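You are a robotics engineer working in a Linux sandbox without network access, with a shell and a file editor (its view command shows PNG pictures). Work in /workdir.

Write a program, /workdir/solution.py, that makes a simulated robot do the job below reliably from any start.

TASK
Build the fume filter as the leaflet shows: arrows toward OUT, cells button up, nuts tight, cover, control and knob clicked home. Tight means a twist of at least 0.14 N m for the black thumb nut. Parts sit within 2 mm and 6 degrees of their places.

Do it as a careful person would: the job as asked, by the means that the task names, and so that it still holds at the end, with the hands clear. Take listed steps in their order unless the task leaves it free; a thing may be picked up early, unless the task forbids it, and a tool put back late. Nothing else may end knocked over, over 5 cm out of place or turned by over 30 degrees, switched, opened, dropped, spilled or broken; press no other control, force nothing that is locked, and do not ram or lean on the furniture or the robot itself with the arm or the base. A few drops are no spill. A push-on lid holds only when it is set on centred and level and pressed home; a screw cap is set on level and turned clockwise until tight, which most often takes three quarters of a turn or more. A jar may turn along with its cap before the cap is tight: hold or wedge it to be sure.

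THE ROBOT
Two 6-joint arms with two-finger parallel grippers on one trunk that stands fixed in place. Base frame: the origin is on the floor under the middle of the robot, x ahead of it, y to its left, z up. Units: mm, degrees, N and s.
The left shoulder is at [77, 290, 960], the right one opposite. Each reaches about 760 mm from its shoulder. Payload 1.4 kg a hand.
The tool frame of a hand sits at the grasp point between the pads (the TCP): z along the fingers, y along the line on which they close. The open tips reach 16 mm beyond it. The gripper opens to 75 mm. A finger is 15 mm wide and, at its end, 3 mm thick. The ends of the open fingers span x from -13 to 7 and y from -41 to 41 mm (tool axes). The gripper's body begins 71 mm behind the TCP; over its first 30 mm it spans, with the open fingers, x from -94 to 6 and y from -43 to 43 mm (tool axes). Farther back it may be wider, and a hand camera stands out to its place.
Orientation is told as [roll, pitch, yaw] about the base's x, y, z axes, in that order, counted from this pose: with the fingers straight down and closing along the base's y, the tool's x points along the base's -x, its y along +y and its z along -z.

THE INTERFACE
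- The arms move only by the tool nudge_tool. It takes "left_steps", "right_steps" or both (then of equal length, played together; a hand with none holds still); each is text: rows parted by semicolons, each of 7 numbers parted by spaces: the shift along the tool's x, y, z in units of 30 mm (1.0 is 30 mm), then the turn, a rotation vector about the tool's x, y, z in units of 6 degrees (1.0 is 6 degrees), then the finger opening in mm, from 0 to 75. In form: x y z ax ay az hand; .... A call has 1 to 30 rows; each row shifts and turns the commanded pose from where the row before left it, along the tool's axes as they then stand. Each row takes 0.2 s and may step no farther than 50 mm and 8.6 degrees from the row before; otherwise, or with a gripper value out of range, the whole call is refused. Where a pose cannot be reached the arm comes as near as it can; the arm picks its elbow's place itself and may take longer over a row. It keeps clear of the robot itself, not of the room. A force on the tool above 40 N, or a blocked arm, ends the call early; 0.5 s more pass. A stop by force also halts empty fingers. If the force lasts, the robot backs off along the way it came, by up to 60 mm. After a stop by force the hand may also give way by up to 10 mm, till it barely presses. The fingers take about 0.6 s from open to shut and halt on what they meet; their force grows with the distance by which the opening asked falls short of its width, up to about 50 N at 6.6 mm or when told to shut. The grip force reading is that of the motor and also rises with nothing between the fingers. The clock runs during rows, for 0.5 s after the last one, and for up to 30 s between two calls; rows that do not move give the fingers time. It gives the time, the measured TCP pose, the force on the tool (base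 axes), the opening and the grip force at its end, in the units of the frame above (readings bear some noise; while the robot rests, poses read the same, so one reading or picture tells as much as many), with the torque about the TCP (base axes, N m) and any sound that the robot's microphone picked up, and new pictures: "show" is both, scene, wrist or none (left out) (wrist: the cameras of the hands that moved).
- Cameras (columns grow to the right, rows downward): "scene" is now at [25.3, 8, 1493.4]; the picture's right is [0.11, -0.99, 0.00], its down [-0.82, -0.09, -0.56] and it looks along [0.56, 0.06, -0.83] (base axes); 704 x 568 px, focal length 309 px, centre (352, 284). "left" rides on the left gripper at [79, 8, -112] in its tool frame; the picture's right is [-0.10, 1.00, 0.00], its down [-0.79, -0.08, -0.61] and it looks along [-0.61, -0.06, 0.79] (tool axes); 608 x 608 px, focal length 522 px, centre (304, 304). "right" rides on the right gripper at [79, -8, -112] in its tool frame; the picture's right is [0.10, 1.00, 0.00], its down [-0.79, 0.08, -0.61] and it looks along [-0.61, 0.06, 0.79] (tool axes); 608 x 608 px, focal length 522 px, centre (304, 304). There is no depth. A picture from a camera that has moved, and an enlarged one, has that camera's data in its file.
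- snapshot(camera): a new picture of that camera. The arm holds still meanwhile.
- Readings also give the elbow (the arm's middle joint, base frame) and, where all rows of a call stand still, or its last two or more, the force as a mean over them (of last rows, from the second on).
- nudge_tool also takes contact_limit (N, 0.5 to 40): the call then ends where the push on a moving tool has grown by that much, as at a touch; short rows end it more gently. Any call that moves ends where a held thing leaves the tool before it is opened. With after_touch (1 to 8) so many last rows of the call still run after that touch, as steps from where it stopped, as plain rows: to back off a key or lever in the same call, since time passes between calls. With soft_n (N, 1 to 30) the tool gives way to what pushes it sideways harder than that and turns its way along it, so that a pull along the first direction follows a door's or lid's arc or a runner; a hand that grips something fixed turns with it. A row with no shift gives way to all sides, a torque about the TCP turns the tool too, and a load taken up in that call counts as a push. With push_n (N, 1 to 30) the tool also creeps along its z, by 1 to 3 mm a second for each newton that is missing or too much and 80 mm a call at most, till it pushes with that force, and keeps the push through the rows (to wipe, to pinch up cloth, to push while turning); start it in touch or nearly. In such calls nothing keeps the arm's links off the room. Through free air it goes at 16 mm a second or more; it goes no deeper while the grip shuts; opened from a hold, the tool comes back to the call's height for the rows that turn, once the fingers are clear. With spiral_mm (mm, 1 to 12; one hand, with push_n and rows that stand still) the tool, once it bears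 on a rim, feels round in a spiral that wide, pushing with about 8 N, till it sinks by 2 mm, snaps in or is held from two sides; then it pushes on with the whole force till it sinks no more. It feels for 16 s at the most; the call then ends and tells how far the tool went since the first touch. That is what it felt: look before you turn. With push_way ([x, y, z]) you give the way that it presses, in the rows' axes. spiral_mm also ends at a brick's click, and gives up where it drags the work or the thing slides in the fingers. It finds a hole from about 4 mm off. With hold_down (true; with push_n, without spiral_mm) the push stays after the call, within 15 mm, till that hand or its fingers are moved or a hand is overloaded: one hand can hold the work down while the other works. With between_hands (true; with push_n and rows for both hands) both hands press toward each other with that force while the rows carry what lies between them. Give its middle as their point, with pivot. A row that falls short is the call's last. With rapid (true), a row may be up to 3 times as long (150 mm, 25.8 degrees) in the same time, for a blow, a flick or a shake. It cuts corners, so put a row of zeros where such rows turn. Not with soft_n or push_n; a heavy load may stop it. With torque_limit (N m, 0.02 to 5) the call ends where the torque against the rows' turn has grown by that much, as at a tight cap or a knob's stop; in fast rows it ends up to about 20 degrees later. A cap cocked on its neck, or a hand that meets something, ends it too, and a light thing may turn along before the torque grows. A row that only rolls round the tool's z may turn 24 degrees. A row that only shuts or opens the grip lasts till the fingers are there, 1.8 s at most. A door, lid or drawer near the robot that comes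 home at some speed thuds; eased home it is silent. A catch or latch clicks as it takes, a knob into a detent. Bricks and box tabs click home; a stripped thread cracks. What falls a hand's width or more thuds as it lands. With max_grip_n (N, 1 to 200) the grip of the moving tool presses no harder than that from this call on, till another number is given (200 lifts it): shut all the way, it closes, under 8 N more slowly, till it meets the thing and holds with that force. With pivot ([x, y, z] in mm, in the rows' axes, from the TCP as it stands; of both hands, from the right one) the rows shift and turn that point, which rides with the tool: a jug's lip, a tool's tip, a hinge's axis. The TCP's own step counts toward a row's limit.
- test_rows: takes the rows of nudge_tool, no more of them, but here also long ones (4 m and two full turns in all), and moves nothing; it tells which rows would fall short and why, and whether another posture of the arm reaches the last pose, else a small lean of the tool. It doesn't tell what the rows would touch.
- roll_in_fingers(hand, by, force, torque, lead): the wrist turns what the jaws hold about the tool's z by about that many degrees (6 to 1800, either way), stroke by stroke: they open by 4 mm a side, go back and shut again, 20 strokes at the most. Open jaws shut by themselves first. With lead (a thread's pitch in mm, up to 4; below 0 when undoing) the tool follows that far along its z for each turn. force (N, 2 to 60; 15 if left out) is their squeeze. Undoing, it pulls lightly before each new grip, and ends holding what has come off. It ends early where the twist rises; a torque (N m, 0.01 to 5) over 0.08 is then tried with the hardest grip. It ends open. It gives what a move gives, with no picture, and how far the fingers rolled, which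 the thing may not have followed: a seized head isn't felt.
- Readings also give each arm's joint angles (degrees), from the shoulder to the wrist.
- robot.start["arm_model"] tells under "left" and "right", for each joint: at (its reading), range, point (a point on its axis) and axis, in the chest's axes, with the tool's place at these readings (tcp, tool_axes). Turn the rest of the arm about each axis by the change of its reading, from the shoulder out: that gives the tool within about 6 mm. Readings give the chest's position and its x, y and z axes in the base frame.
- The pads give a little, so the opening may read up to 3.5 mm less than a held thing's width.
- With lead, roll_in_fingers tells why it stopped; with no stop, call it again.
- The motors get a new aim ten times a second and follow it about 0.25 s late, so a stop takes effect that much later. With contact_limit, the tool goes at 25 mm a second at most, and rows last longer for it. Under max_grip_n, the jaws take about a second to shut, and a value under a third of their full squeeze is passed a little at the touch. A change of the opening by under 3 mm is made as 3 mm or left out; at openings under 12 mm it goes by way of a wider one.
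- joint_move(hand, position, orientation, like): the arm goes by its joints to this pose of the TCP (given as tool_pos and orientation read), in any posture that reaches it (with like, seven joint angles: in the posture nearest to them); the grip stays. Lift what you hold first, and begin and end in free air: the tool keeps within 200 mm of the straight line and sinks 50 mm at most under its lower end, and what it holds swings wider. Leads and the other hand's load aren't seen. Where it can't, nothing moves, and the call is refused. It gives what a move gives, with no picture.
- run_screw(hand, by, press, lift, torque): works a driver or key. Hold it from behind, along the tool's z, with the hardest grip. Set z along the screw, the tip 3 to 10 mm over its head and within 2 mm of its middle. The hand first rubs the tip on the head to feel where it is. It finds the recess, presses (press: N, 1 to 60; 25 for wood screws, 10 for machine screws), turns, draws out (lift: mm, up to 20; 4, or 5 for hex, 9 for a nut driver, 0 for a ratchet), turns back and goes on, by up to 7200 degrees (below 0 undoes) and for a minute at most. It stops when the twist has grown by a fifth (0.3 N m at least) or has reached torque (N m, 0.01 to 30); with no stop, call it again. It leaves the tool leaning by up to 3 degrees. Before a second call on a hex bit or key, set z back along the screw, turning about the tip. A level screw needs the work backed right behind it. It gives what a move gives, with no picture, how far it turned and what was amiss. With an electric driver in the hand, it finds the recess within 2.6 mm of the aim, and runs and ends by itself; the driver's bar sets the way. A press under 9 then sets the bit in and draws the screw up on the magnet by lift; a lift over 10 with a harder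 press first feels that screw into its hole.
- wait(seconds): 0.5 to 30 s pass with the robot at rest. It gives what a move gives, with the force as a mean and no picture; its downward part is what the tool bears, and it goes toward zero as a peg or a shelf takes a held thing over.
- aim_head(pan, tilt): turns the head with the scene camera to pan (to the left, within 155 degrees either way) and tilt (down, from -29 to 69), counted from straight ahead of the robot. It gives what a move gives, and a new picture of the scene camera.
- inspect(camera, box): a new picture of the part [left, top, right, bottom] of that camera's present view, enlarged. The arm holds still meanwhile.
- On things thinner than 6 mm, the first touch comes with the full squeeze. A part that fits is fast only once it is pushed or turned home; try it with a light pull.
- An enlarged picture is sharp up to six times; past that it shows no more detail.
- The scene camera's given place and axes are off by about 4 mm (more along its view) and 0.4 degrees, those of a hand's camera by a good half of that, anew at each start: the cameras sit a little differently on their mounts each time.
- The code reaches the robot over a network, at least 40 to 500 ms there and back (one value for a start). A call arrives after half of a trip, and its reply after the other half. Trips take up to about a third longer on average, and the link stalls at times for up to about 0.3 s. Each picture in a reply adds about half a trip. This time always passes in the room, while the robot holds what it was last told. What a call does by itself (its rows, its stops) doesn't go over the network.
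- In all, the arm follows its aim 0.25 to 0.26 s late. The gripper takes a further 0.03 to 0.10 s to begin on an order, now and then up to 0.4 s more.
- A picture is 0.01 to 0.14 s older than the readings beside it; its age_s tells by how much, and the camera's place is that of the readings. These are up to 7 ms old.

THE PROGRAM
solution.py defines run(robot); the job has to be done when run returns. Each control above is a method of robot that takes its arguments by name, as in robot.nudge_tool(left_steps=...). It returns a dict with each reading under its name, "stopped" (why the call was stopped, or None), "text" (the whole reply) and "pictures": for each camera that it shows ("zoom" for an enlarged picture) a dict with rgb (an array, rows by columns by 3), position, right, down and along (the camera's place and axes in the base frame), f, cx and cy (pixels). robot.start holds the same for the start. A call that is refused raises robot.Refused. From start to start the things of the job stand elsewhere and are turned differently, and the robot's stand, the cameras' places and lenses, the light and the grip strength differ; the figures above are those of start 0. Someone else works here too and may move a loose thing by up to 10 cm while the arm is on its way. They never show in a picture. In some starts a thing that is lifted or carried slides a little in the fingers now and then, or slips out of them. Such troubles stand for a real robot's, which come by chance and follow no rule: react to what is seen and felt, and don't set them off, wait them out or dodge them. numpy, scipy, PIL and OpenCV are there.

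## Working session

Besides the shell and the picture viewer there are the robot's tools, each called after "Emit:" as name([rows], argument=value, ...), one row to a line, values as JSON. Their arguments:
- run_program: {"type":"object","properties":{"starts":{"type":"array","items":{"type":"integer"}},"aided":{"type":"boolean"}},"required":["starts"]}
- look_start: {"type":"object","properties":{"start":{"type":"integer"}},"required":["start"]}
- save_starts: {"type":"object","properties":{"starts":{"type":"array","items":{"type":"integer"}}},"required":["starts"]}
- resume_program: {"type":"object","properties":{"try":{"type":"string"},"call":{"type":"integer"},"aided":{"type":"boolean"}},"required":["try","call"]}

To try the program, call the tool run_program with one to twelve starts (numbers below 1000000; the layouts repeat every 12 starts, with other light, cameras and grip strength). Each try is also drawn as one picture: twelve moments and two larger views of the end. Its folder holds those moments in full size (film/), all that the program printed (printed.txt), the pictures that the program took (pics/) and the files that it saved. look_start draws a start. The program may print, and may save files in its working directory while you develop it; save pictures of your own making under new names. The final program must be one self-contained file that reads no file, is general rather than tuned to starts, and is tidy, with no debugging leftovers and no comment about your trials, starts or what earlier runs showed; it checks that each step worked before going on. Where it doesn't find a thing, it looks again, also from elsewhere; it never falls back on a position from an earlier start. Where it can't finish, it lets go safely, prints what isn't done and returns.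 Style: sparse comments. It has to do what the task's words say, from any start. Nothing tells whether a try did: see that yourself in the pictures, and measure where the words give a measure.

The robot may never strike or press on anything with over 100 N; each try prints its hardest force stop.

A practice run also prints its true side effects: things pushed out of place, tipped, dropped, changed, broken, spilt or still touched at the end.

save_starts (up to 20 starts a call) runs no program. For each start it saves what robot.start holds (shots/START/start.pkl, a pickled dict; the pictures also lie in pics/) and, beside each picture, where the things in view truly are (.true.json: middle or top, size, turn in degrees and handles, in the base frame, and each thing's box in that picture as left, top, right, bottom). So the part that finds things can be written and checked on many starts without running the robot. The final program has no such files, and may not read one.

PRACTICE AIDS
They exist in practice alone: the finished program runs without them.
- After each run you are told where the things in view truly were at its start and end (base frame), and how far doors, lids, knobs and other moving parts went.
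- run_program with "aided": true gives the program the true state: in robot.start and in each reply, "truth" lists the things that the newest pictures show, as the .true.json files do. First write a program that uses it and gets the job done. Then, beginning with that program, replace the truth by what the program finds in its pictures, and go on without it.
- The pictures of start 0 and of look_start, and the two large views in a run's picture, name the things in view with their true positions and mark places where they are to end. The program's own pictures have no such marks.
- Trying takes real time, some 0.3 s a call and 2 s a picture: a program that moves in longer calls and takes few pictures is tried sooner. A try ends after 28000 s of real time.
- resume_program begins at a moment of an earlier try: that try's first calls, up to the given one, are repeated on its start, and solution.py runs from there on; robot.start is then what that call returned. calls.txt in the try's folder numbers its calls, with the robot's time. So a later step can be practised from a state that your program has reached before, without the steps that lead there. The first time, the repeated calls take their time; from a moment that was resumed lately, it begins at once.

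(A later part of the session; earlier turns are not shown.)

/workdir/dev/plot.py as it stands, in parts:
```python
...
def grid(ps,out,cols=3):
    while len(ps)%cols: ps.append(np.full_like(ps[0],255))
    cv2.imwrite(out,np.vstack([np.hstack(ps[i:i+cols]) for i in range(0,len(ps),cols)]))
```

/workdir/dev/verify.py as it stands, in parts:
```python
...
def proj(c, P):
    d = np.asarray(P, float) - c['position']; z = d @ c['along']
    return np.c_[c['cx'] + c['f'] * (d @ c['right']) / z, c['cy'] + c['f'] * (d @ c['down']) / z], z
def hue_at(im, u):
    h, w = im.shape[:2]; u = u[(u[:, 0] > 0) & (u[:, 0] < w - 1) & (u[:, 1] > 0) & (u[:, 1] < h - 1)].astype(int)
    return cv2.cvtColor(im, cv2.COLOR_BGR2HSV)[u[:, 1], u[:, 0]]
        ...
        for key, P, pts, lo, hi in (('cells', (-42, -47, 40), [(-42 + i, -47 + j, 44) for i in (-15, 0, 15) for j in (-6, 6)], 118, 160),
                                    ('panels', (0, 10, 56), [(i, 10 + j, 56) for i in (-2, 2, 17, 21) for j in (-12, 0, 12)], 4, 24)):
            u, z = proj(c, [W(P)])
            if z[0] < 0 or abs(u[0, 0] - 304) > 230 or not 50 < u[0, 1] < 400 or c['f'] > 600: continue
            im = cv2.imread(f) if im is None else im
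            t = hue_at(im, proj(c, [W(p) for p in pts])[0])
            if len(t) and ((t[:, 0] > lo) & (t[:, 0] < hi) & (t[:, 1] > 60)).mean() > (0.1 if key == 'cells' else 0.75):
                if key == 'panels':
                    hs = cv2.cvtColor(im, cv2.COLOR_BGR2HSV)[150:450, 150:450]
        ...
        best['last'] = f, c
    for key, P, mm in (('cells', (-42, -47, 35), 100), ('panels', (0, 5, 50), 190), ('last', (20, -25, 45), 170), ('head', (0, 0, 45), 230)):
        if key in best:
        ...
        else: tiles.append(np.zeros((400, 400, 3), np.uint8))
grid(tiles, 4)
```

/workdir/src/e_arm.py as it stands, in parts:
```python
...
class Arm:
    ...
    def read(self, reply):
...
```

View /tmp/m1.jpg

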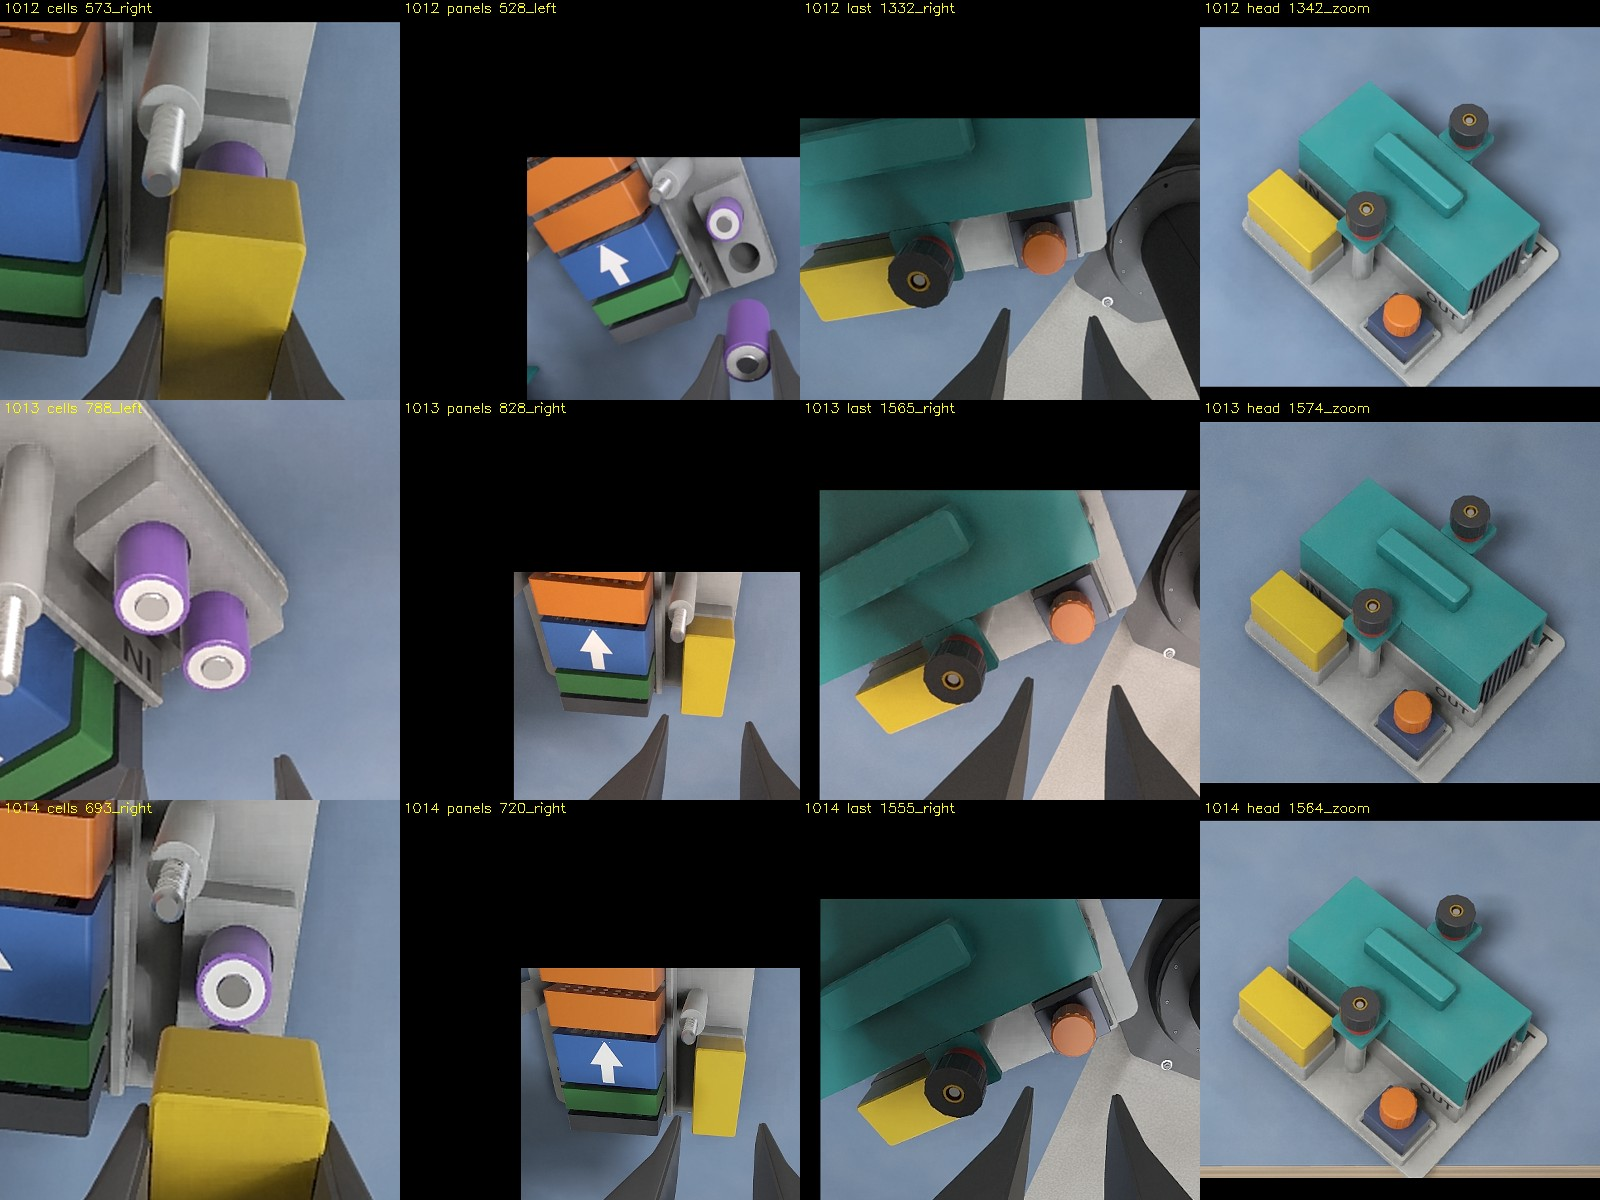

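```bash
cd /workdir && python - <<'EOF'
s=open('dev/verify.py').read()
s=s.replace("('panels', (0, 10, 56), [(i, 10 + j, 56) for i in (-2, 2, 17, 21) for j in (-12, 0, 12)], 4, 24)):",
 "('panels', (-22, 10, 56), [(i, 10 + j, 56) for i in (-2, 2) for j in (-12, 0, 12)], 4, 24),\n                                    ('fan', (40, 10, 56), [(i, 10 + j, 56) for i in (17, 21) for j in (-12, 0, 12)], 4, 24)):")
s=s.replace("if key == 'panels':","if key != 'cells':")
s=s.replace("('panels', (0, 5, 50), 190), ('last', (20, -25, 45), 170),","('panels', (-10, -5, 50), 150), ('fan', (25, -5, 50), 150),")
s=s.replace("not 50 < u[0, 1] < 400","not 30 < u[0, 1] < 400")
s=s.replace("grid(tiles, 4)","grid(tiles, 4, 330)")
open('dev/verify.py','w').write(s)
EOF
python dev/verify.py 050 1012:429,-56,-136 1013:430,-55,-133 1014:418,-66,-134 1015:420,-70,-135 1016:391,-60,-134 1017:422,-53,-135
```

```text
(no output)
```

View /tmp/m.jpg

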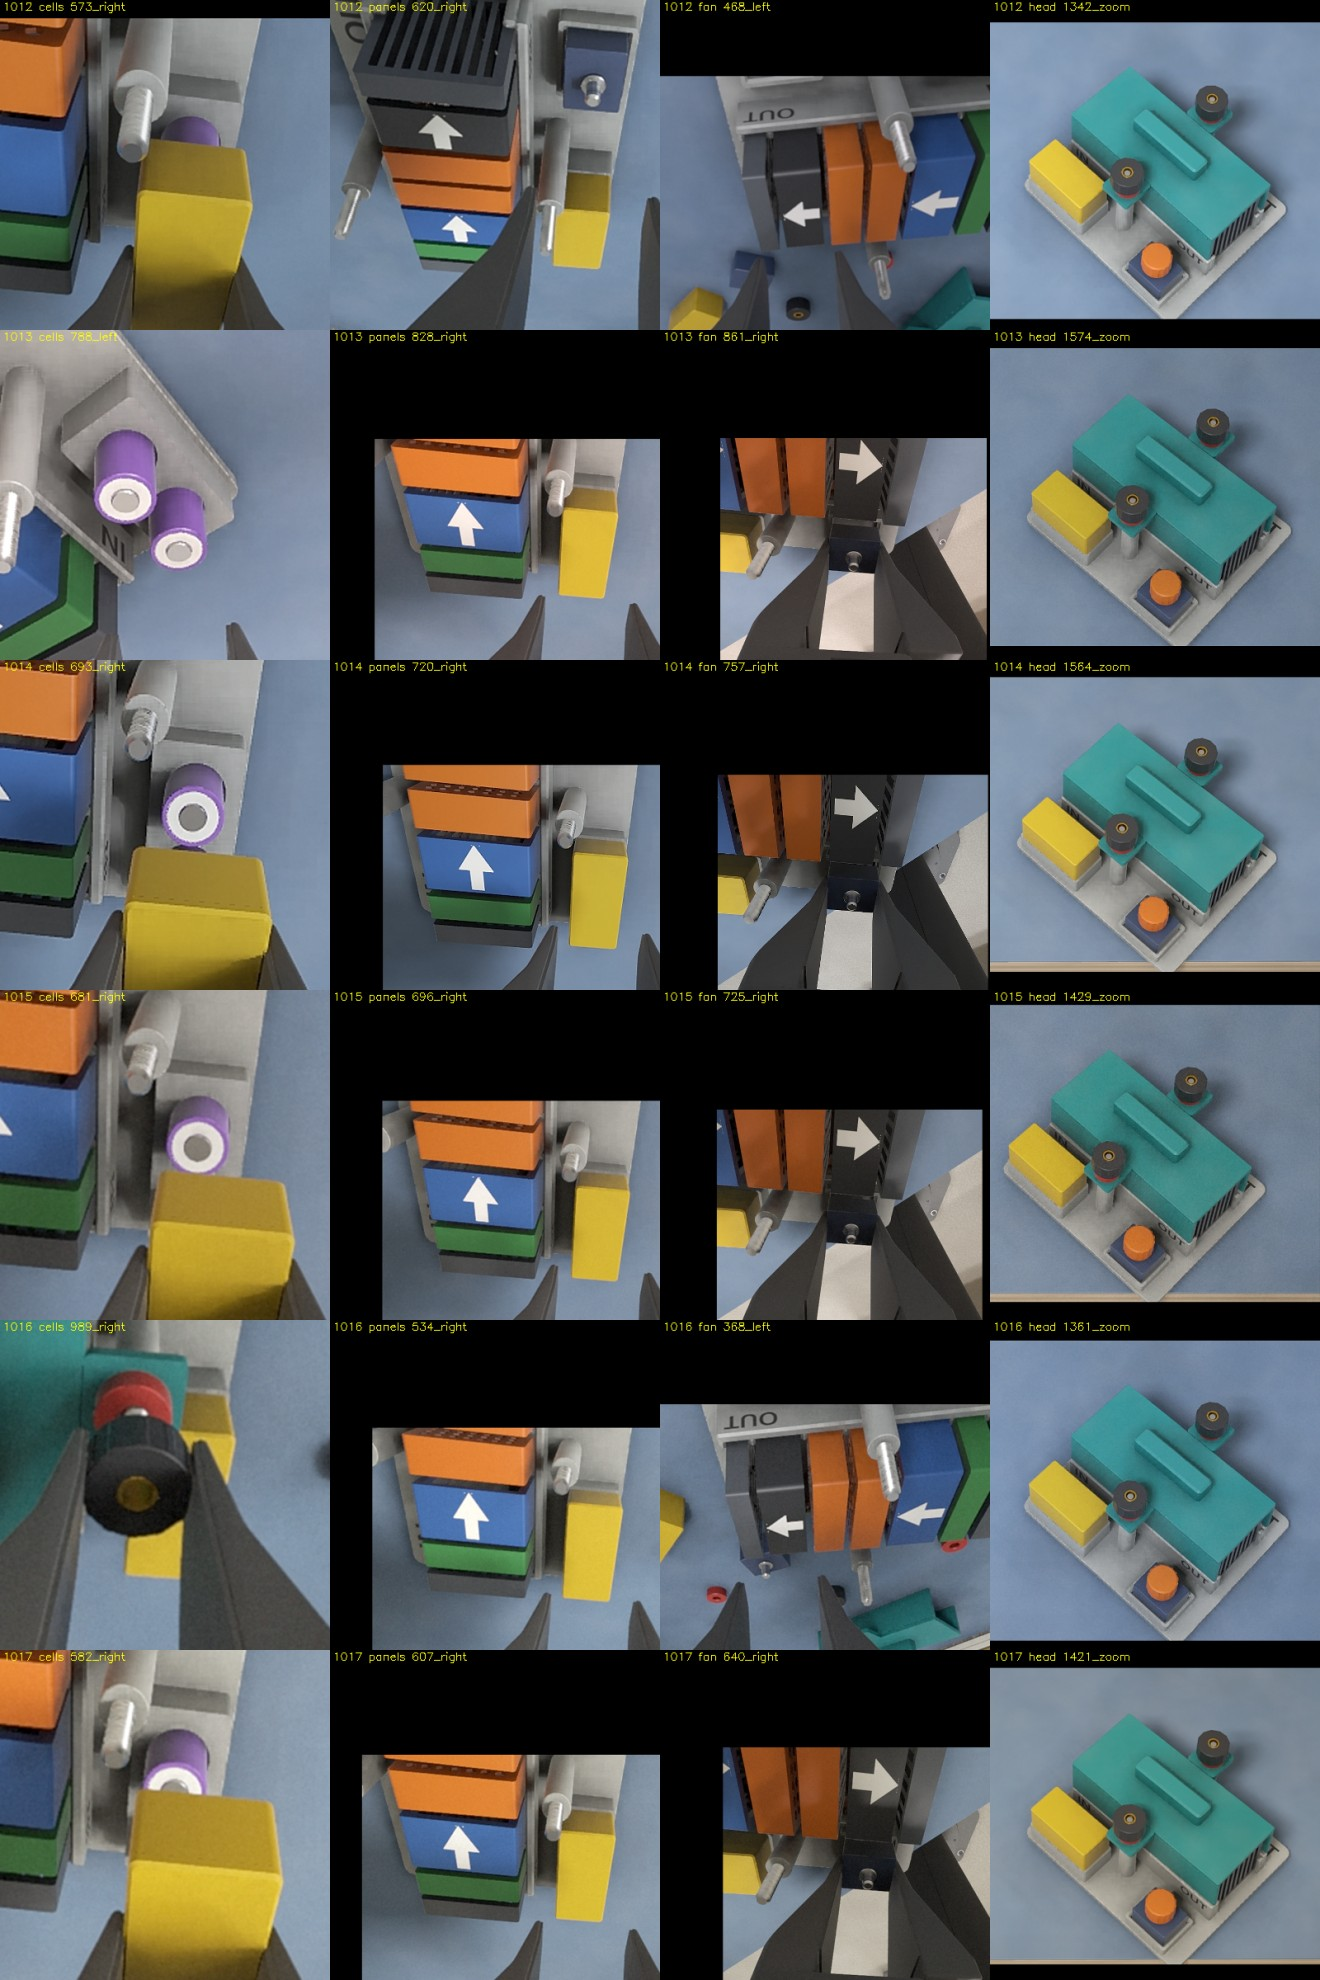

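```bash
cd /workdir && python - <<'EOF'
s=open('dev/verify.py').read()
s=s.replace("""                if key != 'cells':""","""                if key == 'cells':
                    q = proj(c, [W((-42 + 13 * e + 6 * np.cos(b), -47 + 6 * np.sin(b), 40)) for e in (1, -1) for b in np.arange(12) * np.pi / 6])[0]
                    t2 = hue_at(im, q)
                    hs = cv2.cvtColor(im, cv2.COLOR_BGR2HSV); yy, xx = int(u[0, 1]), int(u[0, 0])
                    win = hs[max(yy - 60, 0):yy + 60, max(xx - 60, 0):xx + 60]
                    if ((win[..., 0] > 20) & (win[..., 0] < 35) & (win[..., 1] > 120)).mean() > 0.01: continue
                    if ((win[..., 0] > 122) & (win[..., 0] < 155) & (win[..., 1] > 80)).mean() < 0.02: continue
                else:""")
s=s.replace("(0.1 if key == 'cells' else 0.75)","(-1 if key == 'cells' else 0.75)")
open('dev/verify.py','w').write(s)
EOF
python dev/verify.py 050 1012:429,-56,-136 1013:430,-55,-133 1014:418,-66,-134 1015:420,-70,-135 1016:391,-60,-134 1017:422,-53,-135; python - <<'EOF'
import cv2,numpy as np
im=cv2.imread('/tmp/m.jpg'); cv2.imwrite('/tmp/m1.jpg',np.hstack([cv2.resize(im[330*i:330*i+330,:330],(240,240)) for i in range(6)]))
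EOF
```

```text
(no output)
```

View /tmp/m1.jpg

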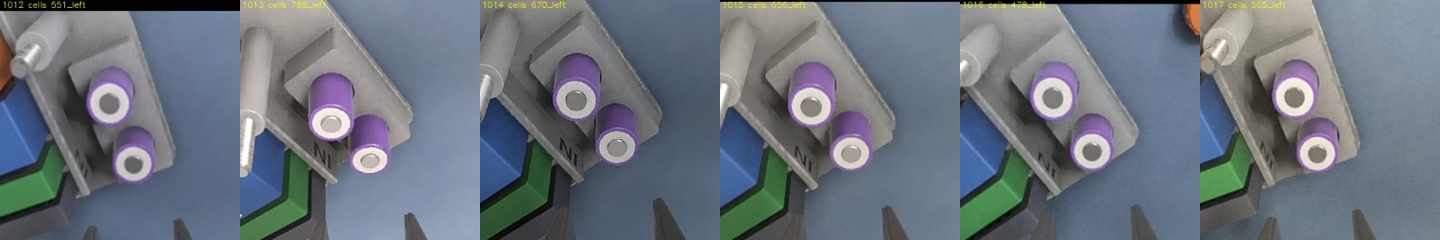

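```bash
cd /workdir; md5sum solution.py; df -h /workdir | tail -1
```

```text
e4756587b20b83a947c1463d01d125a1  solution.py
/dev/vda        252G  8.9G   73G  11% /
```

Emit:
run_program(starts=[1018,1019,1020,1021,1022,1023])

```text
start 1018: the program ran to its end; ended at 3097 s after 1595 calls; force stops 0; side effects: none; picture: runs/051_start1018/film.png
truly, at the start (base frame, mm): filter base middle [618.0, -9.0, 780.0], turned -94.0 degrees; filter grille middle [447.0, 368.0, 765.0], turned -66.0 degrees; dust filter middle [421.0, 208.0, 765.0], turned -59.0 degrees; pleated filter middle [582.0, 391.0, 765.0], turned -104.0 degrees; carbon cartridge middle [457.0, 292.0, 765.0], turned -95.0 degrees; carbon cartridge middle [595.0, 242.0, 765.0], turned -107.0 degrees; filter fan middle [575.0, 289.0, 765.0], turned -103.0 degrees; filter grille middle [679.0, 137.0, 765.0], turned -92.0 degrees; filter hood middle [642.0, -186.0, 764.0], turned -102.0 degrees; damper ring middle [446.0, -69.0, 744.0], turned -114.0 degrees; battery cell middle [397.0, 54.0, 758.0], turned -71.0 degrees; damper ring middle [470.0, -137.0, 744.0], turned -112.0 degrees; battery cell middle [427.0, 154.0, 758.0], turned -117.0 degrees; black thumb nut middle [515.0, -287.0, 747.0], turned -86.0 degrees; black thumb nut middle [422.0, -352.0, 747.0], turned -95.0 degrees; cell cover middle [406.0, -246.0, 752.0], turned -118.0 degrees
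truly, at the end (base frame, mm): filter base middle [427.0, -55.0, 780.0], turned -131.0 degrees; filter grille middle [474.0, -17.0, 771.0], turned -132.0 degrees; dust filter middle [464.0, -28.0, 771.0], turned -131.0 degrees; pleated filter middle [449.0, -45.0, 771.0], turned -131.0 degrees; carbon cartridge middle [434.0, -62.0, 771.0], turned -131.0 degrees; carbon cartridge middle [421.0, -76.0, 771.0], turned -131.0 degrees; filter grille middle [395.0, -106.0, 771.0], turned -132.0 degrees; filter hood middle [435.0, -62.0, 790.0], turned -132.0 degrees; damper ring middle [467.0, -90.0, 805.0], turned -98.0 degrees; battery cell middle [410.0, -2.0, 764.0], turned -4.0 degrees; damper ring middle [403.0, -34.0, 805.0], turned -120.0 degrees; battery cell middle [428.0, 18.0, 764.0], turned -86.0 degrees; black thumb nut middle [403.0, -34.0, 815.0], turned -54.0 degrees; black thumb nut middle [466.0, -89.0, 815.0], turned -135.0 degrees; cell cover middle [419.0, 8.0, 773.0], turned -131.0 degrees; speed control middle [363.0, -58.0, 761.0], turned 49.0 degrees
The filter is built.

start 1019: the program ran to its end; ended at 2581 s after 1605 calls; force stops 1, the hardest at 40 N; side effects: none; picture: runs/051_start1019/film.png
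truly, at the start (base frame, mm): filter base middle [549.0, 42.0, 780.0], turned -100.0 degrees; filter grille middle [384.0, 236.0, 765.0], turned -52.0 degrees; dust filter middle [458.0, 254.0, 765.0], turned -90.0 degrees; pleated filter middle [556.0, 356.0, 765.0], turned -94.0 degrees; carbon cartridge middle [579.0, 277.0, 765.0], turned -102.0 degrees; carbon cartridge middle [516.0, 173.0, 765.0], turned -93.0 degrees; filter fan middle [646.0, 162.0, 765.0], turned -114.0 degrees; filter grille middle [691.0, 238.0, 765.0], turned -84.0 degrees; filter hood middle [647.0, -264.0, 764.0], turned -122.0 degrees; damper ring middle [617.0, -109.0, 744.0], turned -76.0 degrees; battery cell middle [435.0, 32.0, 758.0], turned -80.0 degrees; damper ring middle [503.0, -179.0, 744.0], turned -74.0 degrees; battery cell middle [448.0, 163.0, 758.0], turned -110.0 degrees; black thumb nut middle [535.0, -266.0, 747.0], turned -85.0 degrees; cell cover middle [418.0, -332.0, 752.0], turned -54.0 degrees; speed control middle [458.0, -195.0, 755.0], turned -86.0 degrees
truly, at the end (base frame, mm): filter base middle [426.0, -62.0, 780.0], turned -135.0 degrees; filter grille middle [475.0, -26.0, 771.0], turned -135.0 degrees; dust filter middle [464.0, -37.0, 771.0], turned -135.0 degrees; pleated filter middle [449.0, -53.0, 771.0], turned -134.0 degrees; carbon cartridge middle [420.0, -82.0, 771.0], turned -134.0 degrees; carbon cartridge middle [433.0, -69.0, 771.0], turned -135.0 degrees; filter grille middle [392.0, -111.0, 771.0], turned -135.0 degrees; filter hood middle [434.0, -69.0, 790.0], turned -134.0 degrees; damper ring middle [404.0, -40.0, 805.0], turned -60.0 degrees; battery cell middle [413.0, -8.0, 764.0], turned 49.0 degrees; damper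 ring middle [464.0, -99.0, 805.0], turned -58.0 degrees; battery cell middle [432.0, 10.0, 764.0], turned -55.0 degrees; black thumb nut middle [404.0, -39.0, 815.0], turned -120.0 degrees; black thumb nut middle [463.0, -98.0, 815.0], turned -4.0 degrees; cell cover middle [422.0, 1.0, 773.0], turned 46.0 degrees; speed control middle [363.0, -61.0, 761.0], turned 45.0 degrees
The filter is built.

start 1020: the program ran to its end; ended at 2690 s after 1407 calls; force stops 0; side effects: none; picture: runs/051_start1020/film.png
truly, at the start (base frame, mm): filter base middle [560.0, -7.0, 780.0], turned -68.0 degrees; filter grille middle [443.0, 383.0, 765.0], turned -81.0 degrees; dust filter middle [397.0, 202.0, 765.0], turned -67.0 degrees; pleated filter middle [569.0, 238.0, 765.0], turned -84.0 degrees; carbon cartridge middle [483.0, 264.0, 765.0], turned -98.0 degrees; carbon cartridge middle [561.0, 144.0, 765.0], turned -89.0 degrees; filter grille middle [691.0, 122.0, 765.0], turned -123.0 degrees; filter hood middle [627.0, -223.0, 764.0], turned -95.0 degrees; damper ring middle [512.0, -137.0, 744.0], turned -92.0 degrees; battery cell middle [508.0, 199.0, 758.0], turned -125.0 degrees; damper ring middle [515.0, -175.0, 744.0], turned -91.0 degrees; battery cell middle [376.0, 69.0, 758.0], turned -62.0 degrees; black thumb nut middle [442.0, -256.0, 747.0], turned -81.0 degrees; black thumb nut middle [557.0, -337.0, 747.0], turned -113.0 degrees; cell cover middle [431.0, -197.0, 752.0], turned -59.0 degrees; speed control middle [411.0, -72.0, 755.0], turned -115.0 degrees
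truly, at the end (base frame, mm): filter base middle [429.0, -53.0, 780.0], turned -132.0 degrees; filter grille middle [476.0, -16.0, 771.0], turned -132.0 degrees; dust filter middle [466.0, -27.0, 771.0], turned -132.0 degrees; pleated filter middle [451.0, -43.0, 771.0], turned -132.0 degrees; carbon cartridge middle [436.0, -60.0, 771.0], turned -132.0 degrees; carbon cartridge middle [423.0, -74.0, 771.0], turned -132.0 degrees; filter fan middle [409.0, -90.0, 771.0], turned -132.0 degrees; filter grille middle [396.0, -104.0, 771.0], turned -132.0 degrees; filter hood middle [437.0, -60.0, 790.0], turned -132.0 degrees; damper ring middle [469.0, -89.0, 805.0], turned -20.0 degrees; battery cell middle [430.0, 19.0, 764.0], turned -22.0 degrees; damper ring middle [405.0, -33.0, 805.0], turned -78.0 degrees; battery cell middle [413.0, -1.0, 764.0], turned -86.0 degrees; black thumb nut middle [467.0, -88.0, 815.0], turned 4.0 degrees; black thumb nut middle [405.0, -32.0, 815.0], turned -150.0 degrees; cell cover middle [422.0, 9.0, 773.0], turned 48.0 degrees
The filter is built.

start 1021: the program ran to its end; ended at 2523 s after 1467 calls; force stops 0; side effects: none; picture: runs/051_start1021/film.png
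truly, at the start (base frame, mm): filter base middle [580.0, 36.0, 780.0], turned -77.0 degrees; filter grille middle [383.0, 222.0, 765.0], turned -60.0 degrees; dust filter middle [473.0, 168.0, 765.0], turned -123.0 degrees; pleated filter middle [589.0, 388.0, 765.0], turned -116.0 degrees; carbon cartridge middle [495.0, 252.0, 765.0], turned -62.0 degrees; carbon cartridge middle [585.0, 185.0, 765.0], turned -65.0 degrees; filter fan middle [539.0, 310.0, 765.0], turned -121.0 degrees; filter grille middle [728.0, 240.0, 765.0], turned -65.0 degrees; filter hood middle [634.0, -168.0, 764.0], turned -77.0 degrees; damper ring middle [520.0, -166.0, 744.0], turned -65.0 degrees; battery cell middle [380.0, 75.0, 758.0], turned -77.0 degrees; battery cell middle [466.0, 44.0, 758.0], turned -63.0 degrees; black thumb nut middle [636.0, -320.0, 747.0], turned -67.0 degrees; black thumb nut middle [585.0, -307.0, 747.0], turned -87.0 degrees; cell cover middle [405.0, -289.0, 752.0], turned -98.0 degrees; speed control middle [444.0, -193.0, 755.0], turned -119.0 degrees
truly, at the end (base frame, mm): filter base middle [435.0, -62.0, 780.0], turned -134.0 degrees; filter grille middle [484.0, -26.0, 771.0], turned -134.0 degrees; dust filter middle [474.0, -37.0, 771.0], turned -133.0 degrees; pleated filter middle [458.0, -53.0, 771.0], turned -134.0 degrees; carbon cartridge middle [430.0, -83.0, 771.0], turned -134.0 degrees; carbon cartridge middle [442.0, -70.0, 771.0], turned -134.0 degrees; filter grille middle [402.0, -112.0, 771.0], turned -134.0 degrees; filter hood middle [444.0, -69.0, 790.0], turned -133.0 degrees; damper ring middle [412.0, -40.0, 805.0], turned 45.0 degrees; battery cell middle [421.0, -9.0, 764.0], turned -84.0 degrees; damper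 ring middle [474.0, -99.0, 805.0], turned -97.0 degrees; battery cell middle [439.0, 10.0, 764.0], turned -9.0 degrees; black thumb nut middle [412.0, -40.0, 815.0], turned -28.0 degrees; black thumb nut middle [473.0, -98.0, 815.0], turned -112.0 degrees; cell cover middle [430.0, 1.0, 773.0], turned -133.0 degrees; speed control middle [372.0, -62.0, 761.0], turned -134.0 degrees
The filter is built.

start 1022: the program ran to its end; ended at 1686 s after 918 calls; force stops 0; side effects: none; picture: runs/051_start1022/film.png
truly, at the start (base frame, mm): filter base middle [559.0, 47.0, 780.0], turned -99.0 degrees; dust filter middle [570.0, 190.0, 765.0], turned -121.0 degrees; pleated filter middle [601.0, 322.0, 765.0], turned -121.0 degrees; carbon cartridge middle [391.0, 270.0, 765.0], turned -58.0 degrees; carbon cartridge middle [669.0, 209.0, 765.0], turned -75.0 degrees; filter fan middle [560.0, 258.0, 765.0], turned -56.0 degrees; filter grille middle [650.0, 163.0, 765.0], turned -103.0 degrees; filter hood middle [621.0, -162.0, 764.0], turned -96.0 degrees; damper ring middle [520.0, -99.0, 744.0], turned -92.0 degrees; battery cell middle [386.0, 54.0, 758.0], turned -75.0 degrees; damper ring middle [517.0, -172.0, 744.0], turned -114.0 degrees; battery cell middle [401.0, 99.0, 758.0], turned -72.0 degrees; black thumb nut middle [643.0, -320.0, 747.0], turned -113.0 degrees; black thumb nut middle [553.0, -314.0, 747.0], turned -124.0 degrees; cell cover middle [444.0, -223.0, 752.0], turned -106.0 degrees; speed control middle [435.0, -79.0, 755.0], turned -82.0 degrees
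truly, at the end (base frame, mm): filter base middle [422.0, -58.0, 780.0], turned -133.0 degrees; filter grille middle [470.0, -22.0, 771.0], turned -133.0 degrees; dust filter middle [460.0, -33.0, 771.0], turned -132.0 degrees; pleated filter middle [445.0, -48.0, 771.0], turned -133.0 degrees; carbon cartridge middle [430.0, -66.0, 771.0], turned -133.0 degrees; carbon cartridge middle [415.0, -80.0, 780.0], turned -128.0 degrees; filter fan middle [560.0, 258.0, 765.0], turned -56.0 degrees; filter grille middle [390.0, -109.0, 771.0], turned -133.0 degrees; filter hood middle [621.0, -162.0, 764.0], turned -96.0 degrees; damper ring middle [511.0, -257.0, 744.0], turned -121.0 degrees; battery cell middle [386.0, 54.0, 758.0], turned -75.0 degrees; damper ring middle [517.0, -172.0, 744.0], turned -114.0 degrees; battery cell middle [401.0, 99.0, 758.0], turned -72.0 degrees; black thumb nut middle [643.0, -320.0, 747.0], turned -113.0 degrees; black thumb nut middle [553.0, -314.0, 747.0], turned -124.0 degrees; cell cover middle [444.0, -223.0, 752.0], turned -106.0 degrees
Stopped: the carbon cartridge cannot be reached
Not done: carbon cartridge, fan, cell, cell, cell cover, speed control, hood, damper ring, damper ring, thumb nut, thumb nut, knob

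start 1023: the program ran to its end; ended at 2540 s after 1504 calls; force stops 0; side effects: none; picture: runs/051_start1023/film.png
truly, at the start (base frame, mm): filter base middle [559.0, 22.0, 780.0], turned -64.0 degrees; filter grille middle [530.0, 283.0, 765.0], turned -53.0 degrees; dust filter middle [396.0, 207.0, 765.0], turned -102.0 degrees; pleated filter middle [535.0, 356.0, 765.0], turned -61.0 degrees; carbon cartridge middle [422.0, 258.0, 765.0], turned -95.0 degrees; carbon cartridge middle [679.0, 191.0, 765.0], turned -82.0 degrees; filter fan middle [601.0, 259.0, 765.0], turned -109.0 degrees; filter grille middle [677.0, 147.0, 765.0], turned -93.0 degrees; filter hood middle [720.0, -197.0, 764.0], turned -88.0 degrees; damper ring middle [392.0, -28.0, 744.0], turned -102.0 degrees; battery cell middle [395.0, 90.0, 758.0], turned -117.0 degrees; damper ring middle [516.0, -122.0, 744.0], turned -72.0 degrees; battery cell middle [518.0, 213.0, 758.0], turned -92.0 degrees; black thumb nut middle [463.0, -362.0, 747.0], turned -62.0 degrees; cell cover middle [395.0, -299.0, 752.0], turned -47.0 degrees; speed control middle [386.0, -143.0, 755.0], turned -104.0 degrees
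truly, at the end (base frame, mm): filter base middle [426.0, -57.0, 780.0], turned -132.0 degrees; filter grille middle [394.0, -108.0, 771.0], turned -132.0 degrees; filter hood middle [433.0, -65.0, 790.0], turned -133.0 degrees; damper ring middle [465.0, -93.0, 805.0], turned -128.0 degrees; damper ring middle [402.0, -36.0, 805.0], turned -78.0 degrees; black thumb nut middle [402.0, -36.0, 815.0], turned -138.0 degrees; black thumb nut middle [464.0, -92.0, 815.0], turned 18.0 degrees; cell cover middle [419.0, 5.0, 773.0], turned 48.0 degrees; speed control middle [362.0, -59.0, 761.0], turned 48.0 degrees; speed knob middle [362.0, -59.0, 774.0], turned -41.0 degrees; scrap tray middle [605.0, 600.0, 754.0], turned -90.0 degrees
The filter is built.
```

```bash
cd /workdir; python dev/verify.py 051 1018:427,-55,-131 1019:426,-62,-135 1020:429,-53,-132 1021:435,-62,-134 1023:426,-57,-132; cp /tmp/m.jpg /tmp/m1.jpg; cp -r runs/051_start1022 /tmp/keep_1022
```

```text
(no output)
```

View /tmp/m1.jpg

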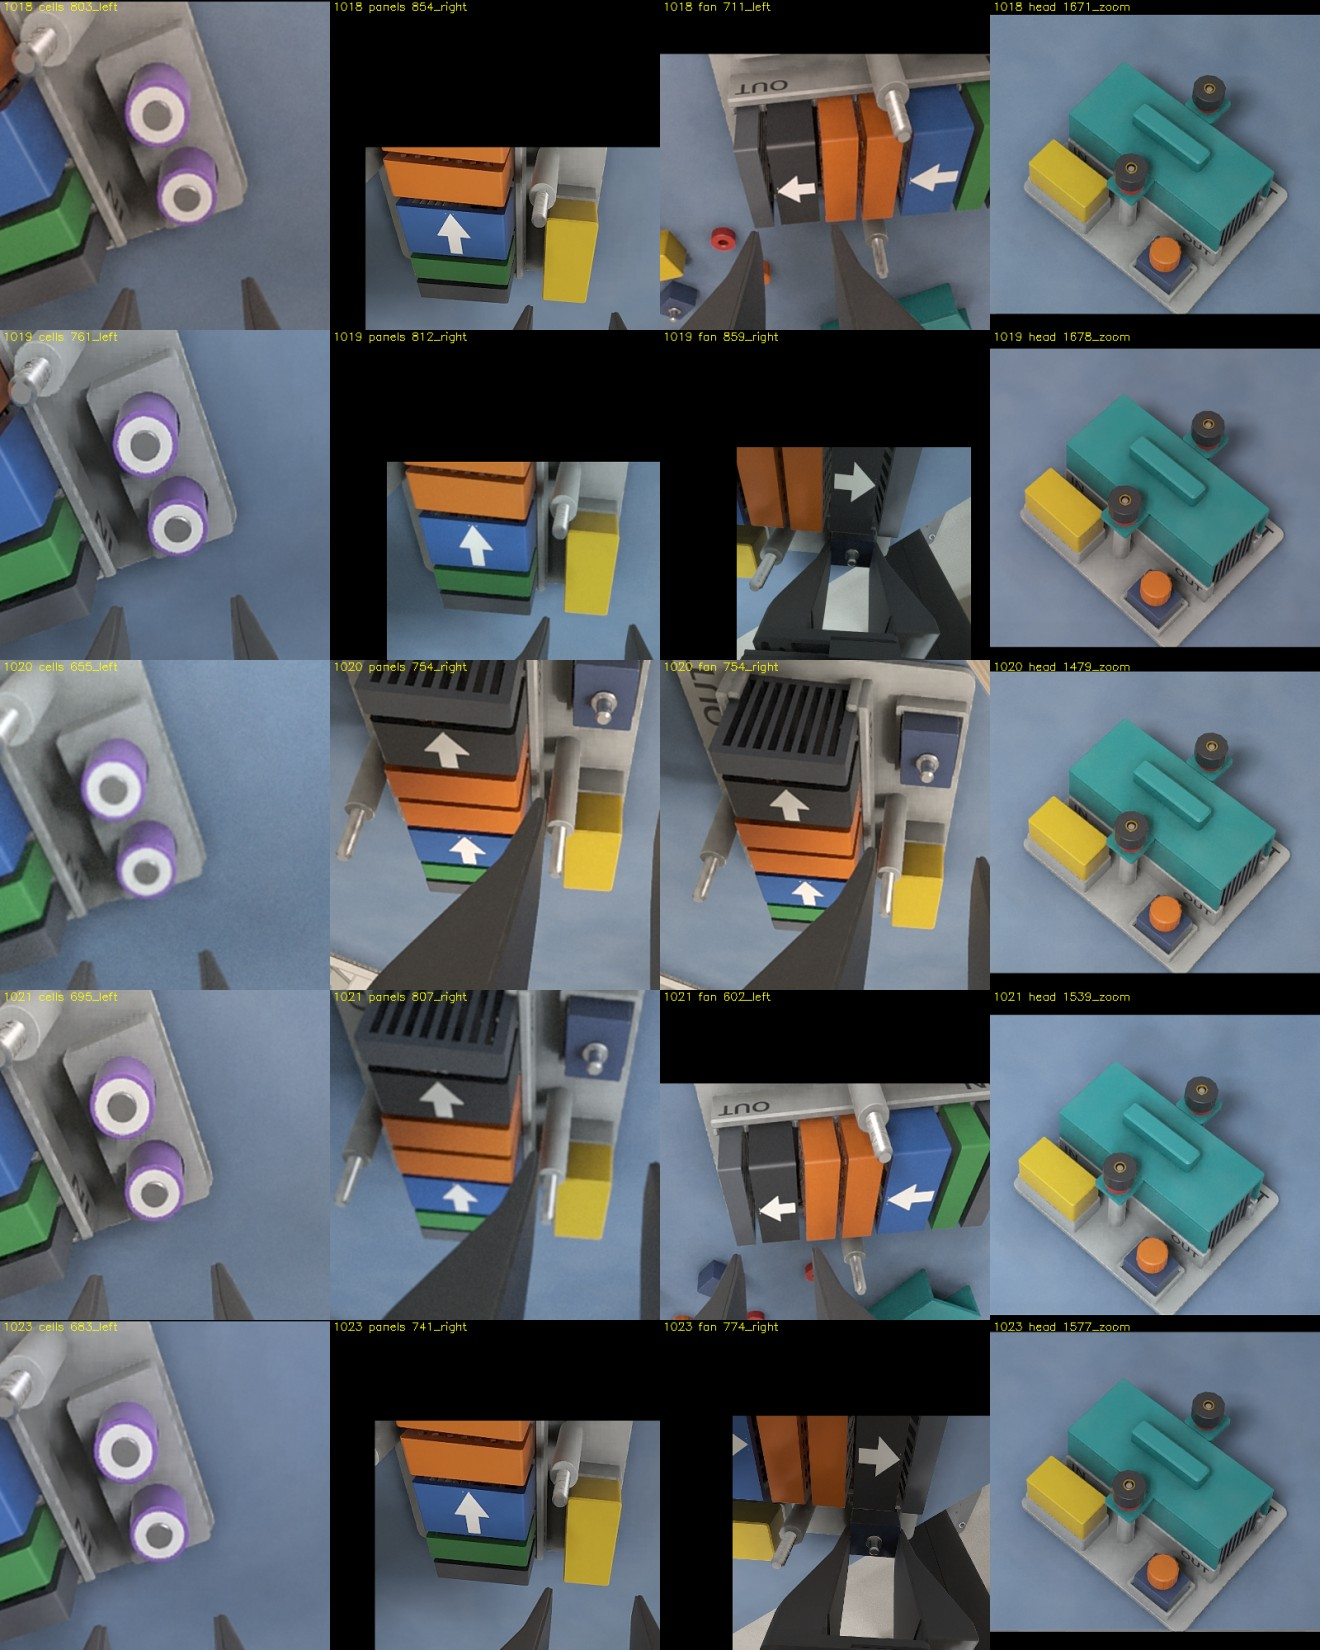

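View /workdir/runs/051_start1022/film.png

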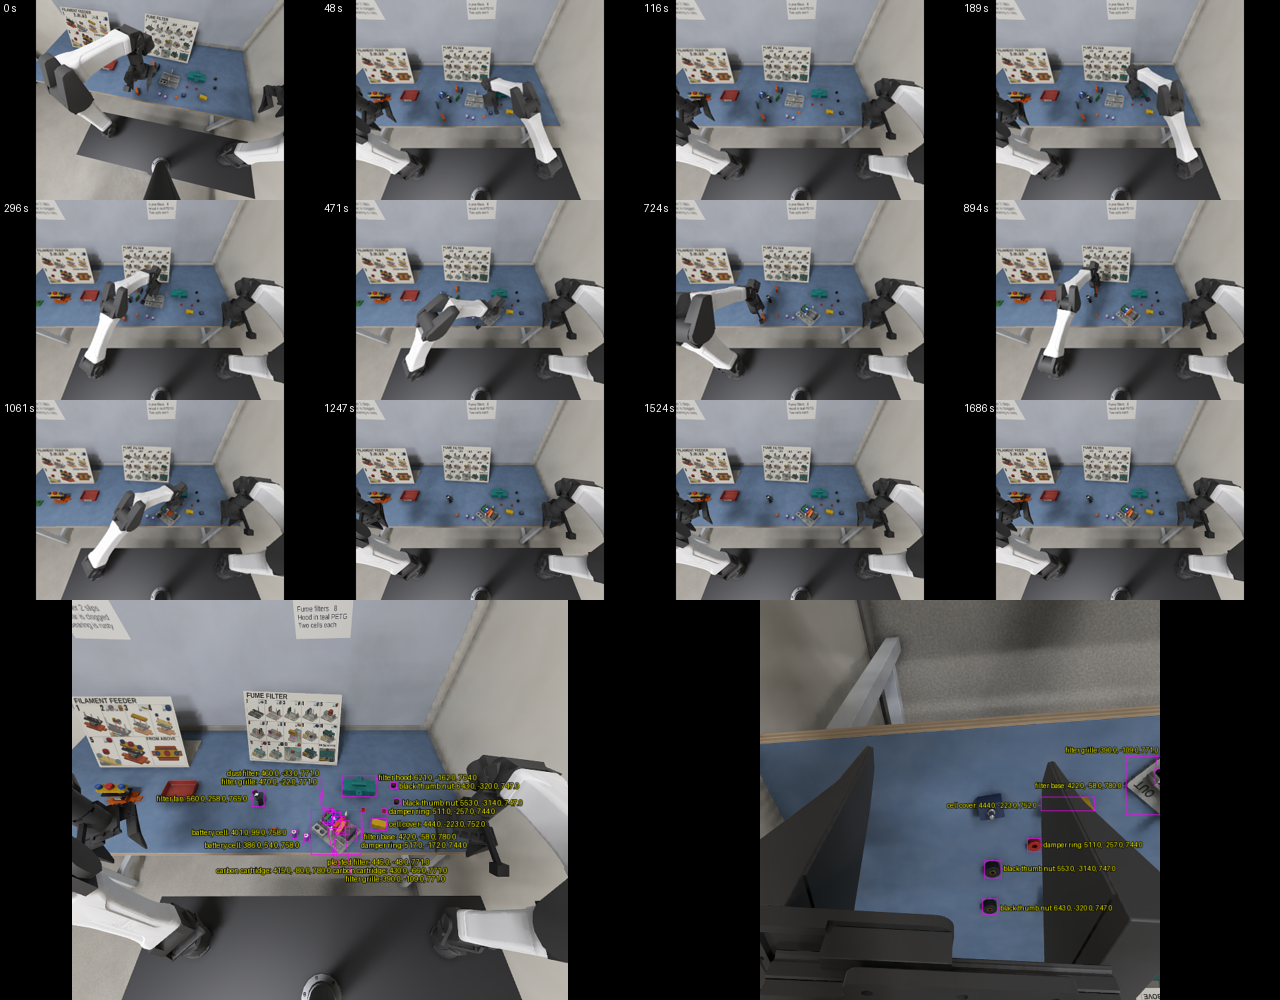

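```bash
cd /workdir && awk '$2>=990' runs/051_start1022/calls.txt | awk '{printf "%s:%d:%s ", $1,$2,substr($4,1,4)}' | fold -w 220 | head -40; ls runs/051_start1022/pics | grep png | sort -n | tail -105 | tr '\n' ' '
```

```text
548:990:snap 549:991:nudg 550:993:nudg 551:995:nudg 552:998:nudg 553:999:join 554:1002:nudg 555:1002:snap 556:1004:join 557:1006:nudg 558:1010:nudg 559:1011:wait 560:1015:nudg 561:1015:join 562:1019:nudg 563:1021:wait 56
4:1021:snap 565:1022:insp 566:1025:nudg 567:1026:join 568:1030:nudg 569:1031:wait 570:1034:nudg 571:1035:join 572:1039:nudg 573:1040:wait 574:1041:snap 575:1041:insp 576:1045:nudg 577:1046:join 578:1050:nudg 579:1052:wai
t 580:1055:nudg 581:1056:join 582:1060:nudg 583:1061:wait 584:1065:nudg 585:1066:join 586:1070:nudg 587:1071:wait 588:1074:nudg 589:1075:join 590:1079:nudg 591:1080:wait 592:1081:snap 593:1081:insp 594:1084:nudg 595:1102
:nudg 596:1103:join 597:1104:nudg 598:1106:nudg 599:1108:nudg 600:1109:join 601:1111:nudg 602:1111:snap 603:1113:join 604:1115:nudg 605:1119:nudg 606:1120:wait 607:1123:nudg 608:1124:join 609:1128:nudg 610:1129:wait 611:
1129:snap 612:1130:insp 613:1132:nudg 614:1145:nudg 615:1146:join 616:1147:nudg 617:1149:nudg 618:1151:nudg 619:1152:join 620:1153:nudg 621:1154:snap 622:1155:join 623:1162:nudg 624:1163:join 625:1164:nudg 626:1164:snap 
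627:1165:insp 628:1165:insp 629:1168:join 630:1172:nudg 631:1172:snap 632:1173:join 633:1175:nudg 634:1175:snap 635:1177:join 636:1178:nudg 637:1178:snap 638:1182:nudg 639:1183:wait 640:1184:join 641:1187:nudg 642:1188:w
ait 643:1188:snap 644:1190:join 645:1193:nudg 646:1194:wait 647:1194:snap 648:1196:nudg 649:1198:nudg 650:1200:nudg 651:1202:nudg 652:1203:nudg 653:1204:nudg 654:1206:nudg 655:1207:join 656:1208:nudg 657:1209:join 658:12
12:nudg 659:1213:snap 660:1213:insp 661:1213:insp 662:1216:join 663:1220:nudg 664:1220:snap 665:1221:join 666:1223:nudg 667:1223:snap 668:1226:nudg 669:1228:wait 670:1228:snap 671:1230:nudg 672:1231:nudg 673:1234:nudg 67
4:1235:nudg 675:1236:nudg 676:1237:nudg 677:1239:nudg 678:1240:join 679:1242:nudg 680:1243:join 681:1246:nudg 682:1246:snap 683:1247:insp 684:1247:insp 685:1250:join 686:1257:nudg 687:1257:snap 688:1258:join 689:1260:nud
g 690:1260:snap 691:1262:join 692:1264:nudg 693:1264:snap 694:1268:nudg 695:1269:wait 696:1271:nudg 697:1272:join 698:1274:nudg 699:1276:wait 700:1277:nudg 701:1278:join 702:1281:nudg 703:1282:wait 704:1283:snap 705:1285
:nudg 706:1286:join 707:1289:nudg 708:1290:wait 709:1290:snap 710:1293:nudg 711:1294:join 712:1295:nudg 713:1298:nudg 714:1299:wait 715:1301:nudg 716:1302:join 717:1304:nudg 718:1307:nudg 719:1308:wait 720:1309:snap 721:
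1311:nudg 722:1312:join 723:1314:nudg 724:1317:nudg 725:1318:wait 726:1318:snap 727:1321:nudg 728:1322:join 729:1324:nudg 730:1326:nudg 731:1328:wait 732:1328:snap 733:1330:nudg 734:1331:join 735:1333:nudg 736:1334:join 
737:1341:nudg 738:1342:join 739:1343:nudg 740:1344:snap 741:1344:insp 742:1344:insp 743:1348:join 744:1352:nudg 745:1352:snap 746:1354:nudg 747:1355:join 748:1357:nudg 749:1358:join 750:1361:nudg 751:1362:snap 752:1362:i
nsp 753:1362:insp 754:1365:join 755:1369:nudg 756:1369:snap 757:1373:join 758:1377:nudg 759:1378:join 760:1382:nudg 761:1382:snap 762:1384:join 763:1385:nudg 764:1386:join 765:1390:nudg 766:1390:snap 767:1391:insp 768:13
91:insp 769:1393:join 770:1398:nudg 771:1398:snap 772:1400:join 773:1403:nudg 774:1403:snap 775:1405:join 776:1410:nudg 777:1410:snap 778:1411:join 779:1415:nudg 780:1416:join 781:1419:nudg 782:1419:snap 783:1421:join 78
4:1424:nudg 785:1424:snap 786:1425:join 787:1430:nudg 788:1430:snap 789:1432:join 790:1436:nudg 791:1437:join 792:1441:nudg 793:1441:snap 794:1442:join 795:1445:nudg 796:1445:snap 797:1447:join 798:1452:nudg 799:1452:sna
p 800:1453:join 801:1459:nudg 802:1459:snap 803:1460:join 804:1463:nudg 805:1464:snap 806:1465:join 807:1471:nudg 808:1471:snap 809:1472:join 810:1478:nudg 811:1479:join 812:1482:nudg 813:1483:snap 814:1484:join 815:1487
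:nudg 816:1487:snap 817:1489:join 818:1494:nudg 819:1495:snap 820:1496:join 821:1500:nudg 822:1501:join 823:1505:nudg 824:1505:snap 825:1506:join 826:1510:nudg 827:1510:snap 828:1511:join 829:1516:nudg 830:1516:snap 831:
1517:join 832:1521:nudg 833:1522:join 834:1523:nudg 835:1524:snap 836:1524:insp 837:1524:insp 838:1526:insp 839:1527:join 840:1532:nudg 841:1532:snap 842:1533:join 843:1537:nudg 844:1537:snap 845:1539:join 846:1544:nudg 
847:1544:snap 848:1545:join 849:1549:nudg 850:1550:join 851:1553:nudg 852:1553:snap 853:1555:join 854:1558:nudg 855:1558:snap 856:1559:join 857:1564:nudg 858:1565:snap 859:1566:join 860:1571:nudg 861:1572:join 862:1575:n
udg 863:1575:snap 864:1576:join 865:1579:nudg 866:1580:snap 867:1581:join 868:1586:nudg 869:1586:snap 870:1587:join 871:1593:nudg 872:1593:snap 873:1594:join 874:1597:nudg 875:1598:snap 876:1599:join 877:1604:nudg 878:16
04:snap 879:1606:join 880:1611:nudg 881:1612:join 882:1616:nudg 883:1616:snap 884:1618:join 885:1621:nudg 886:1621:snap 887:1623:join 888:1627:nudg 889:1627:snap 890:1629:join 891:1633:nudg 892:1634:join 893:1637:nudg 89
4:1637:snap 895:1639:join 896:1642:nudg 897:1642:snap 898:1643:join 899:1648:nudg 900:1648:snap 901:1650:join 902:1653:nudg 903:1654:join 904:1656:nudg 905:1656:snap 906:1657:insp 907:1657:insp 908:1659:insp 909:1660:joi
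n 910:1664:nudg 911:1664:snap 912:1666:join 913:1669:nudg 914:1669:snap 915:1677:join 916:1683:nudg 917:1684:join 918:1685:nudg 543_left.png 551_scene.png 552_zoom.png 553_zoom.png 556_left.png 565_left.png 570_left.png 579_left.png 594_left.png 597_left.png 602_left.png 609_left.png 619_left.png 620_zoom.png 629_left.png 630_zoom.png 648_left.png 649_zoom.png 658_left.png 668_left.png 669_zoom.png 678_left.png 683_scene.png 684_zoom.png 685_zoom.png 688_right.png 691_right.png 694_right.png 700_right.png 704_right.png 716_scene.png 717_zoom.png 718_zoom.png 721_right.png 724_right.png 727_right.png 739_scene.png 740_zoom.png 741_zoom.png 744_left.png 747_left.png 750_left.png 761_left.png 766_left.png 777_left.png 784_left.png 790_left.png 798_scene.png 799_zoom.png 800_zoom.png 803_right.png 809_scene.png 810_zoom.png 811_zoom.png 814_left.png 819_right.png 824_scene.png 825_zoom.png 826_zoom.png 829_left.png 832_left.png 835_left.png 840_right.png 843_right.png 846_right.png 851_left.png 854_left.png 857_left.png 860_left.png 863_left.png 867_left.png 872_right.png 875_right.png 878_right.png 883_left.png 886_left.png 889_left.png 894_scene.png 895_zoom.png 896_zoom.png 897_zoom.png 900_left.png 903_left.png 906_left.png 911_right.png 914_right.png 917_right.png 922_left.png 925_left.png 928_left.png 931_left.png 934_left.png 938_left.png 943_right.png 946_right.png 949_right.png 954_left.png 957_left.png 960_left.png 965_scene.png 966_zoom.png 967_zoom.png 968_zoom.png 971_left.png 974_left.png 
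```

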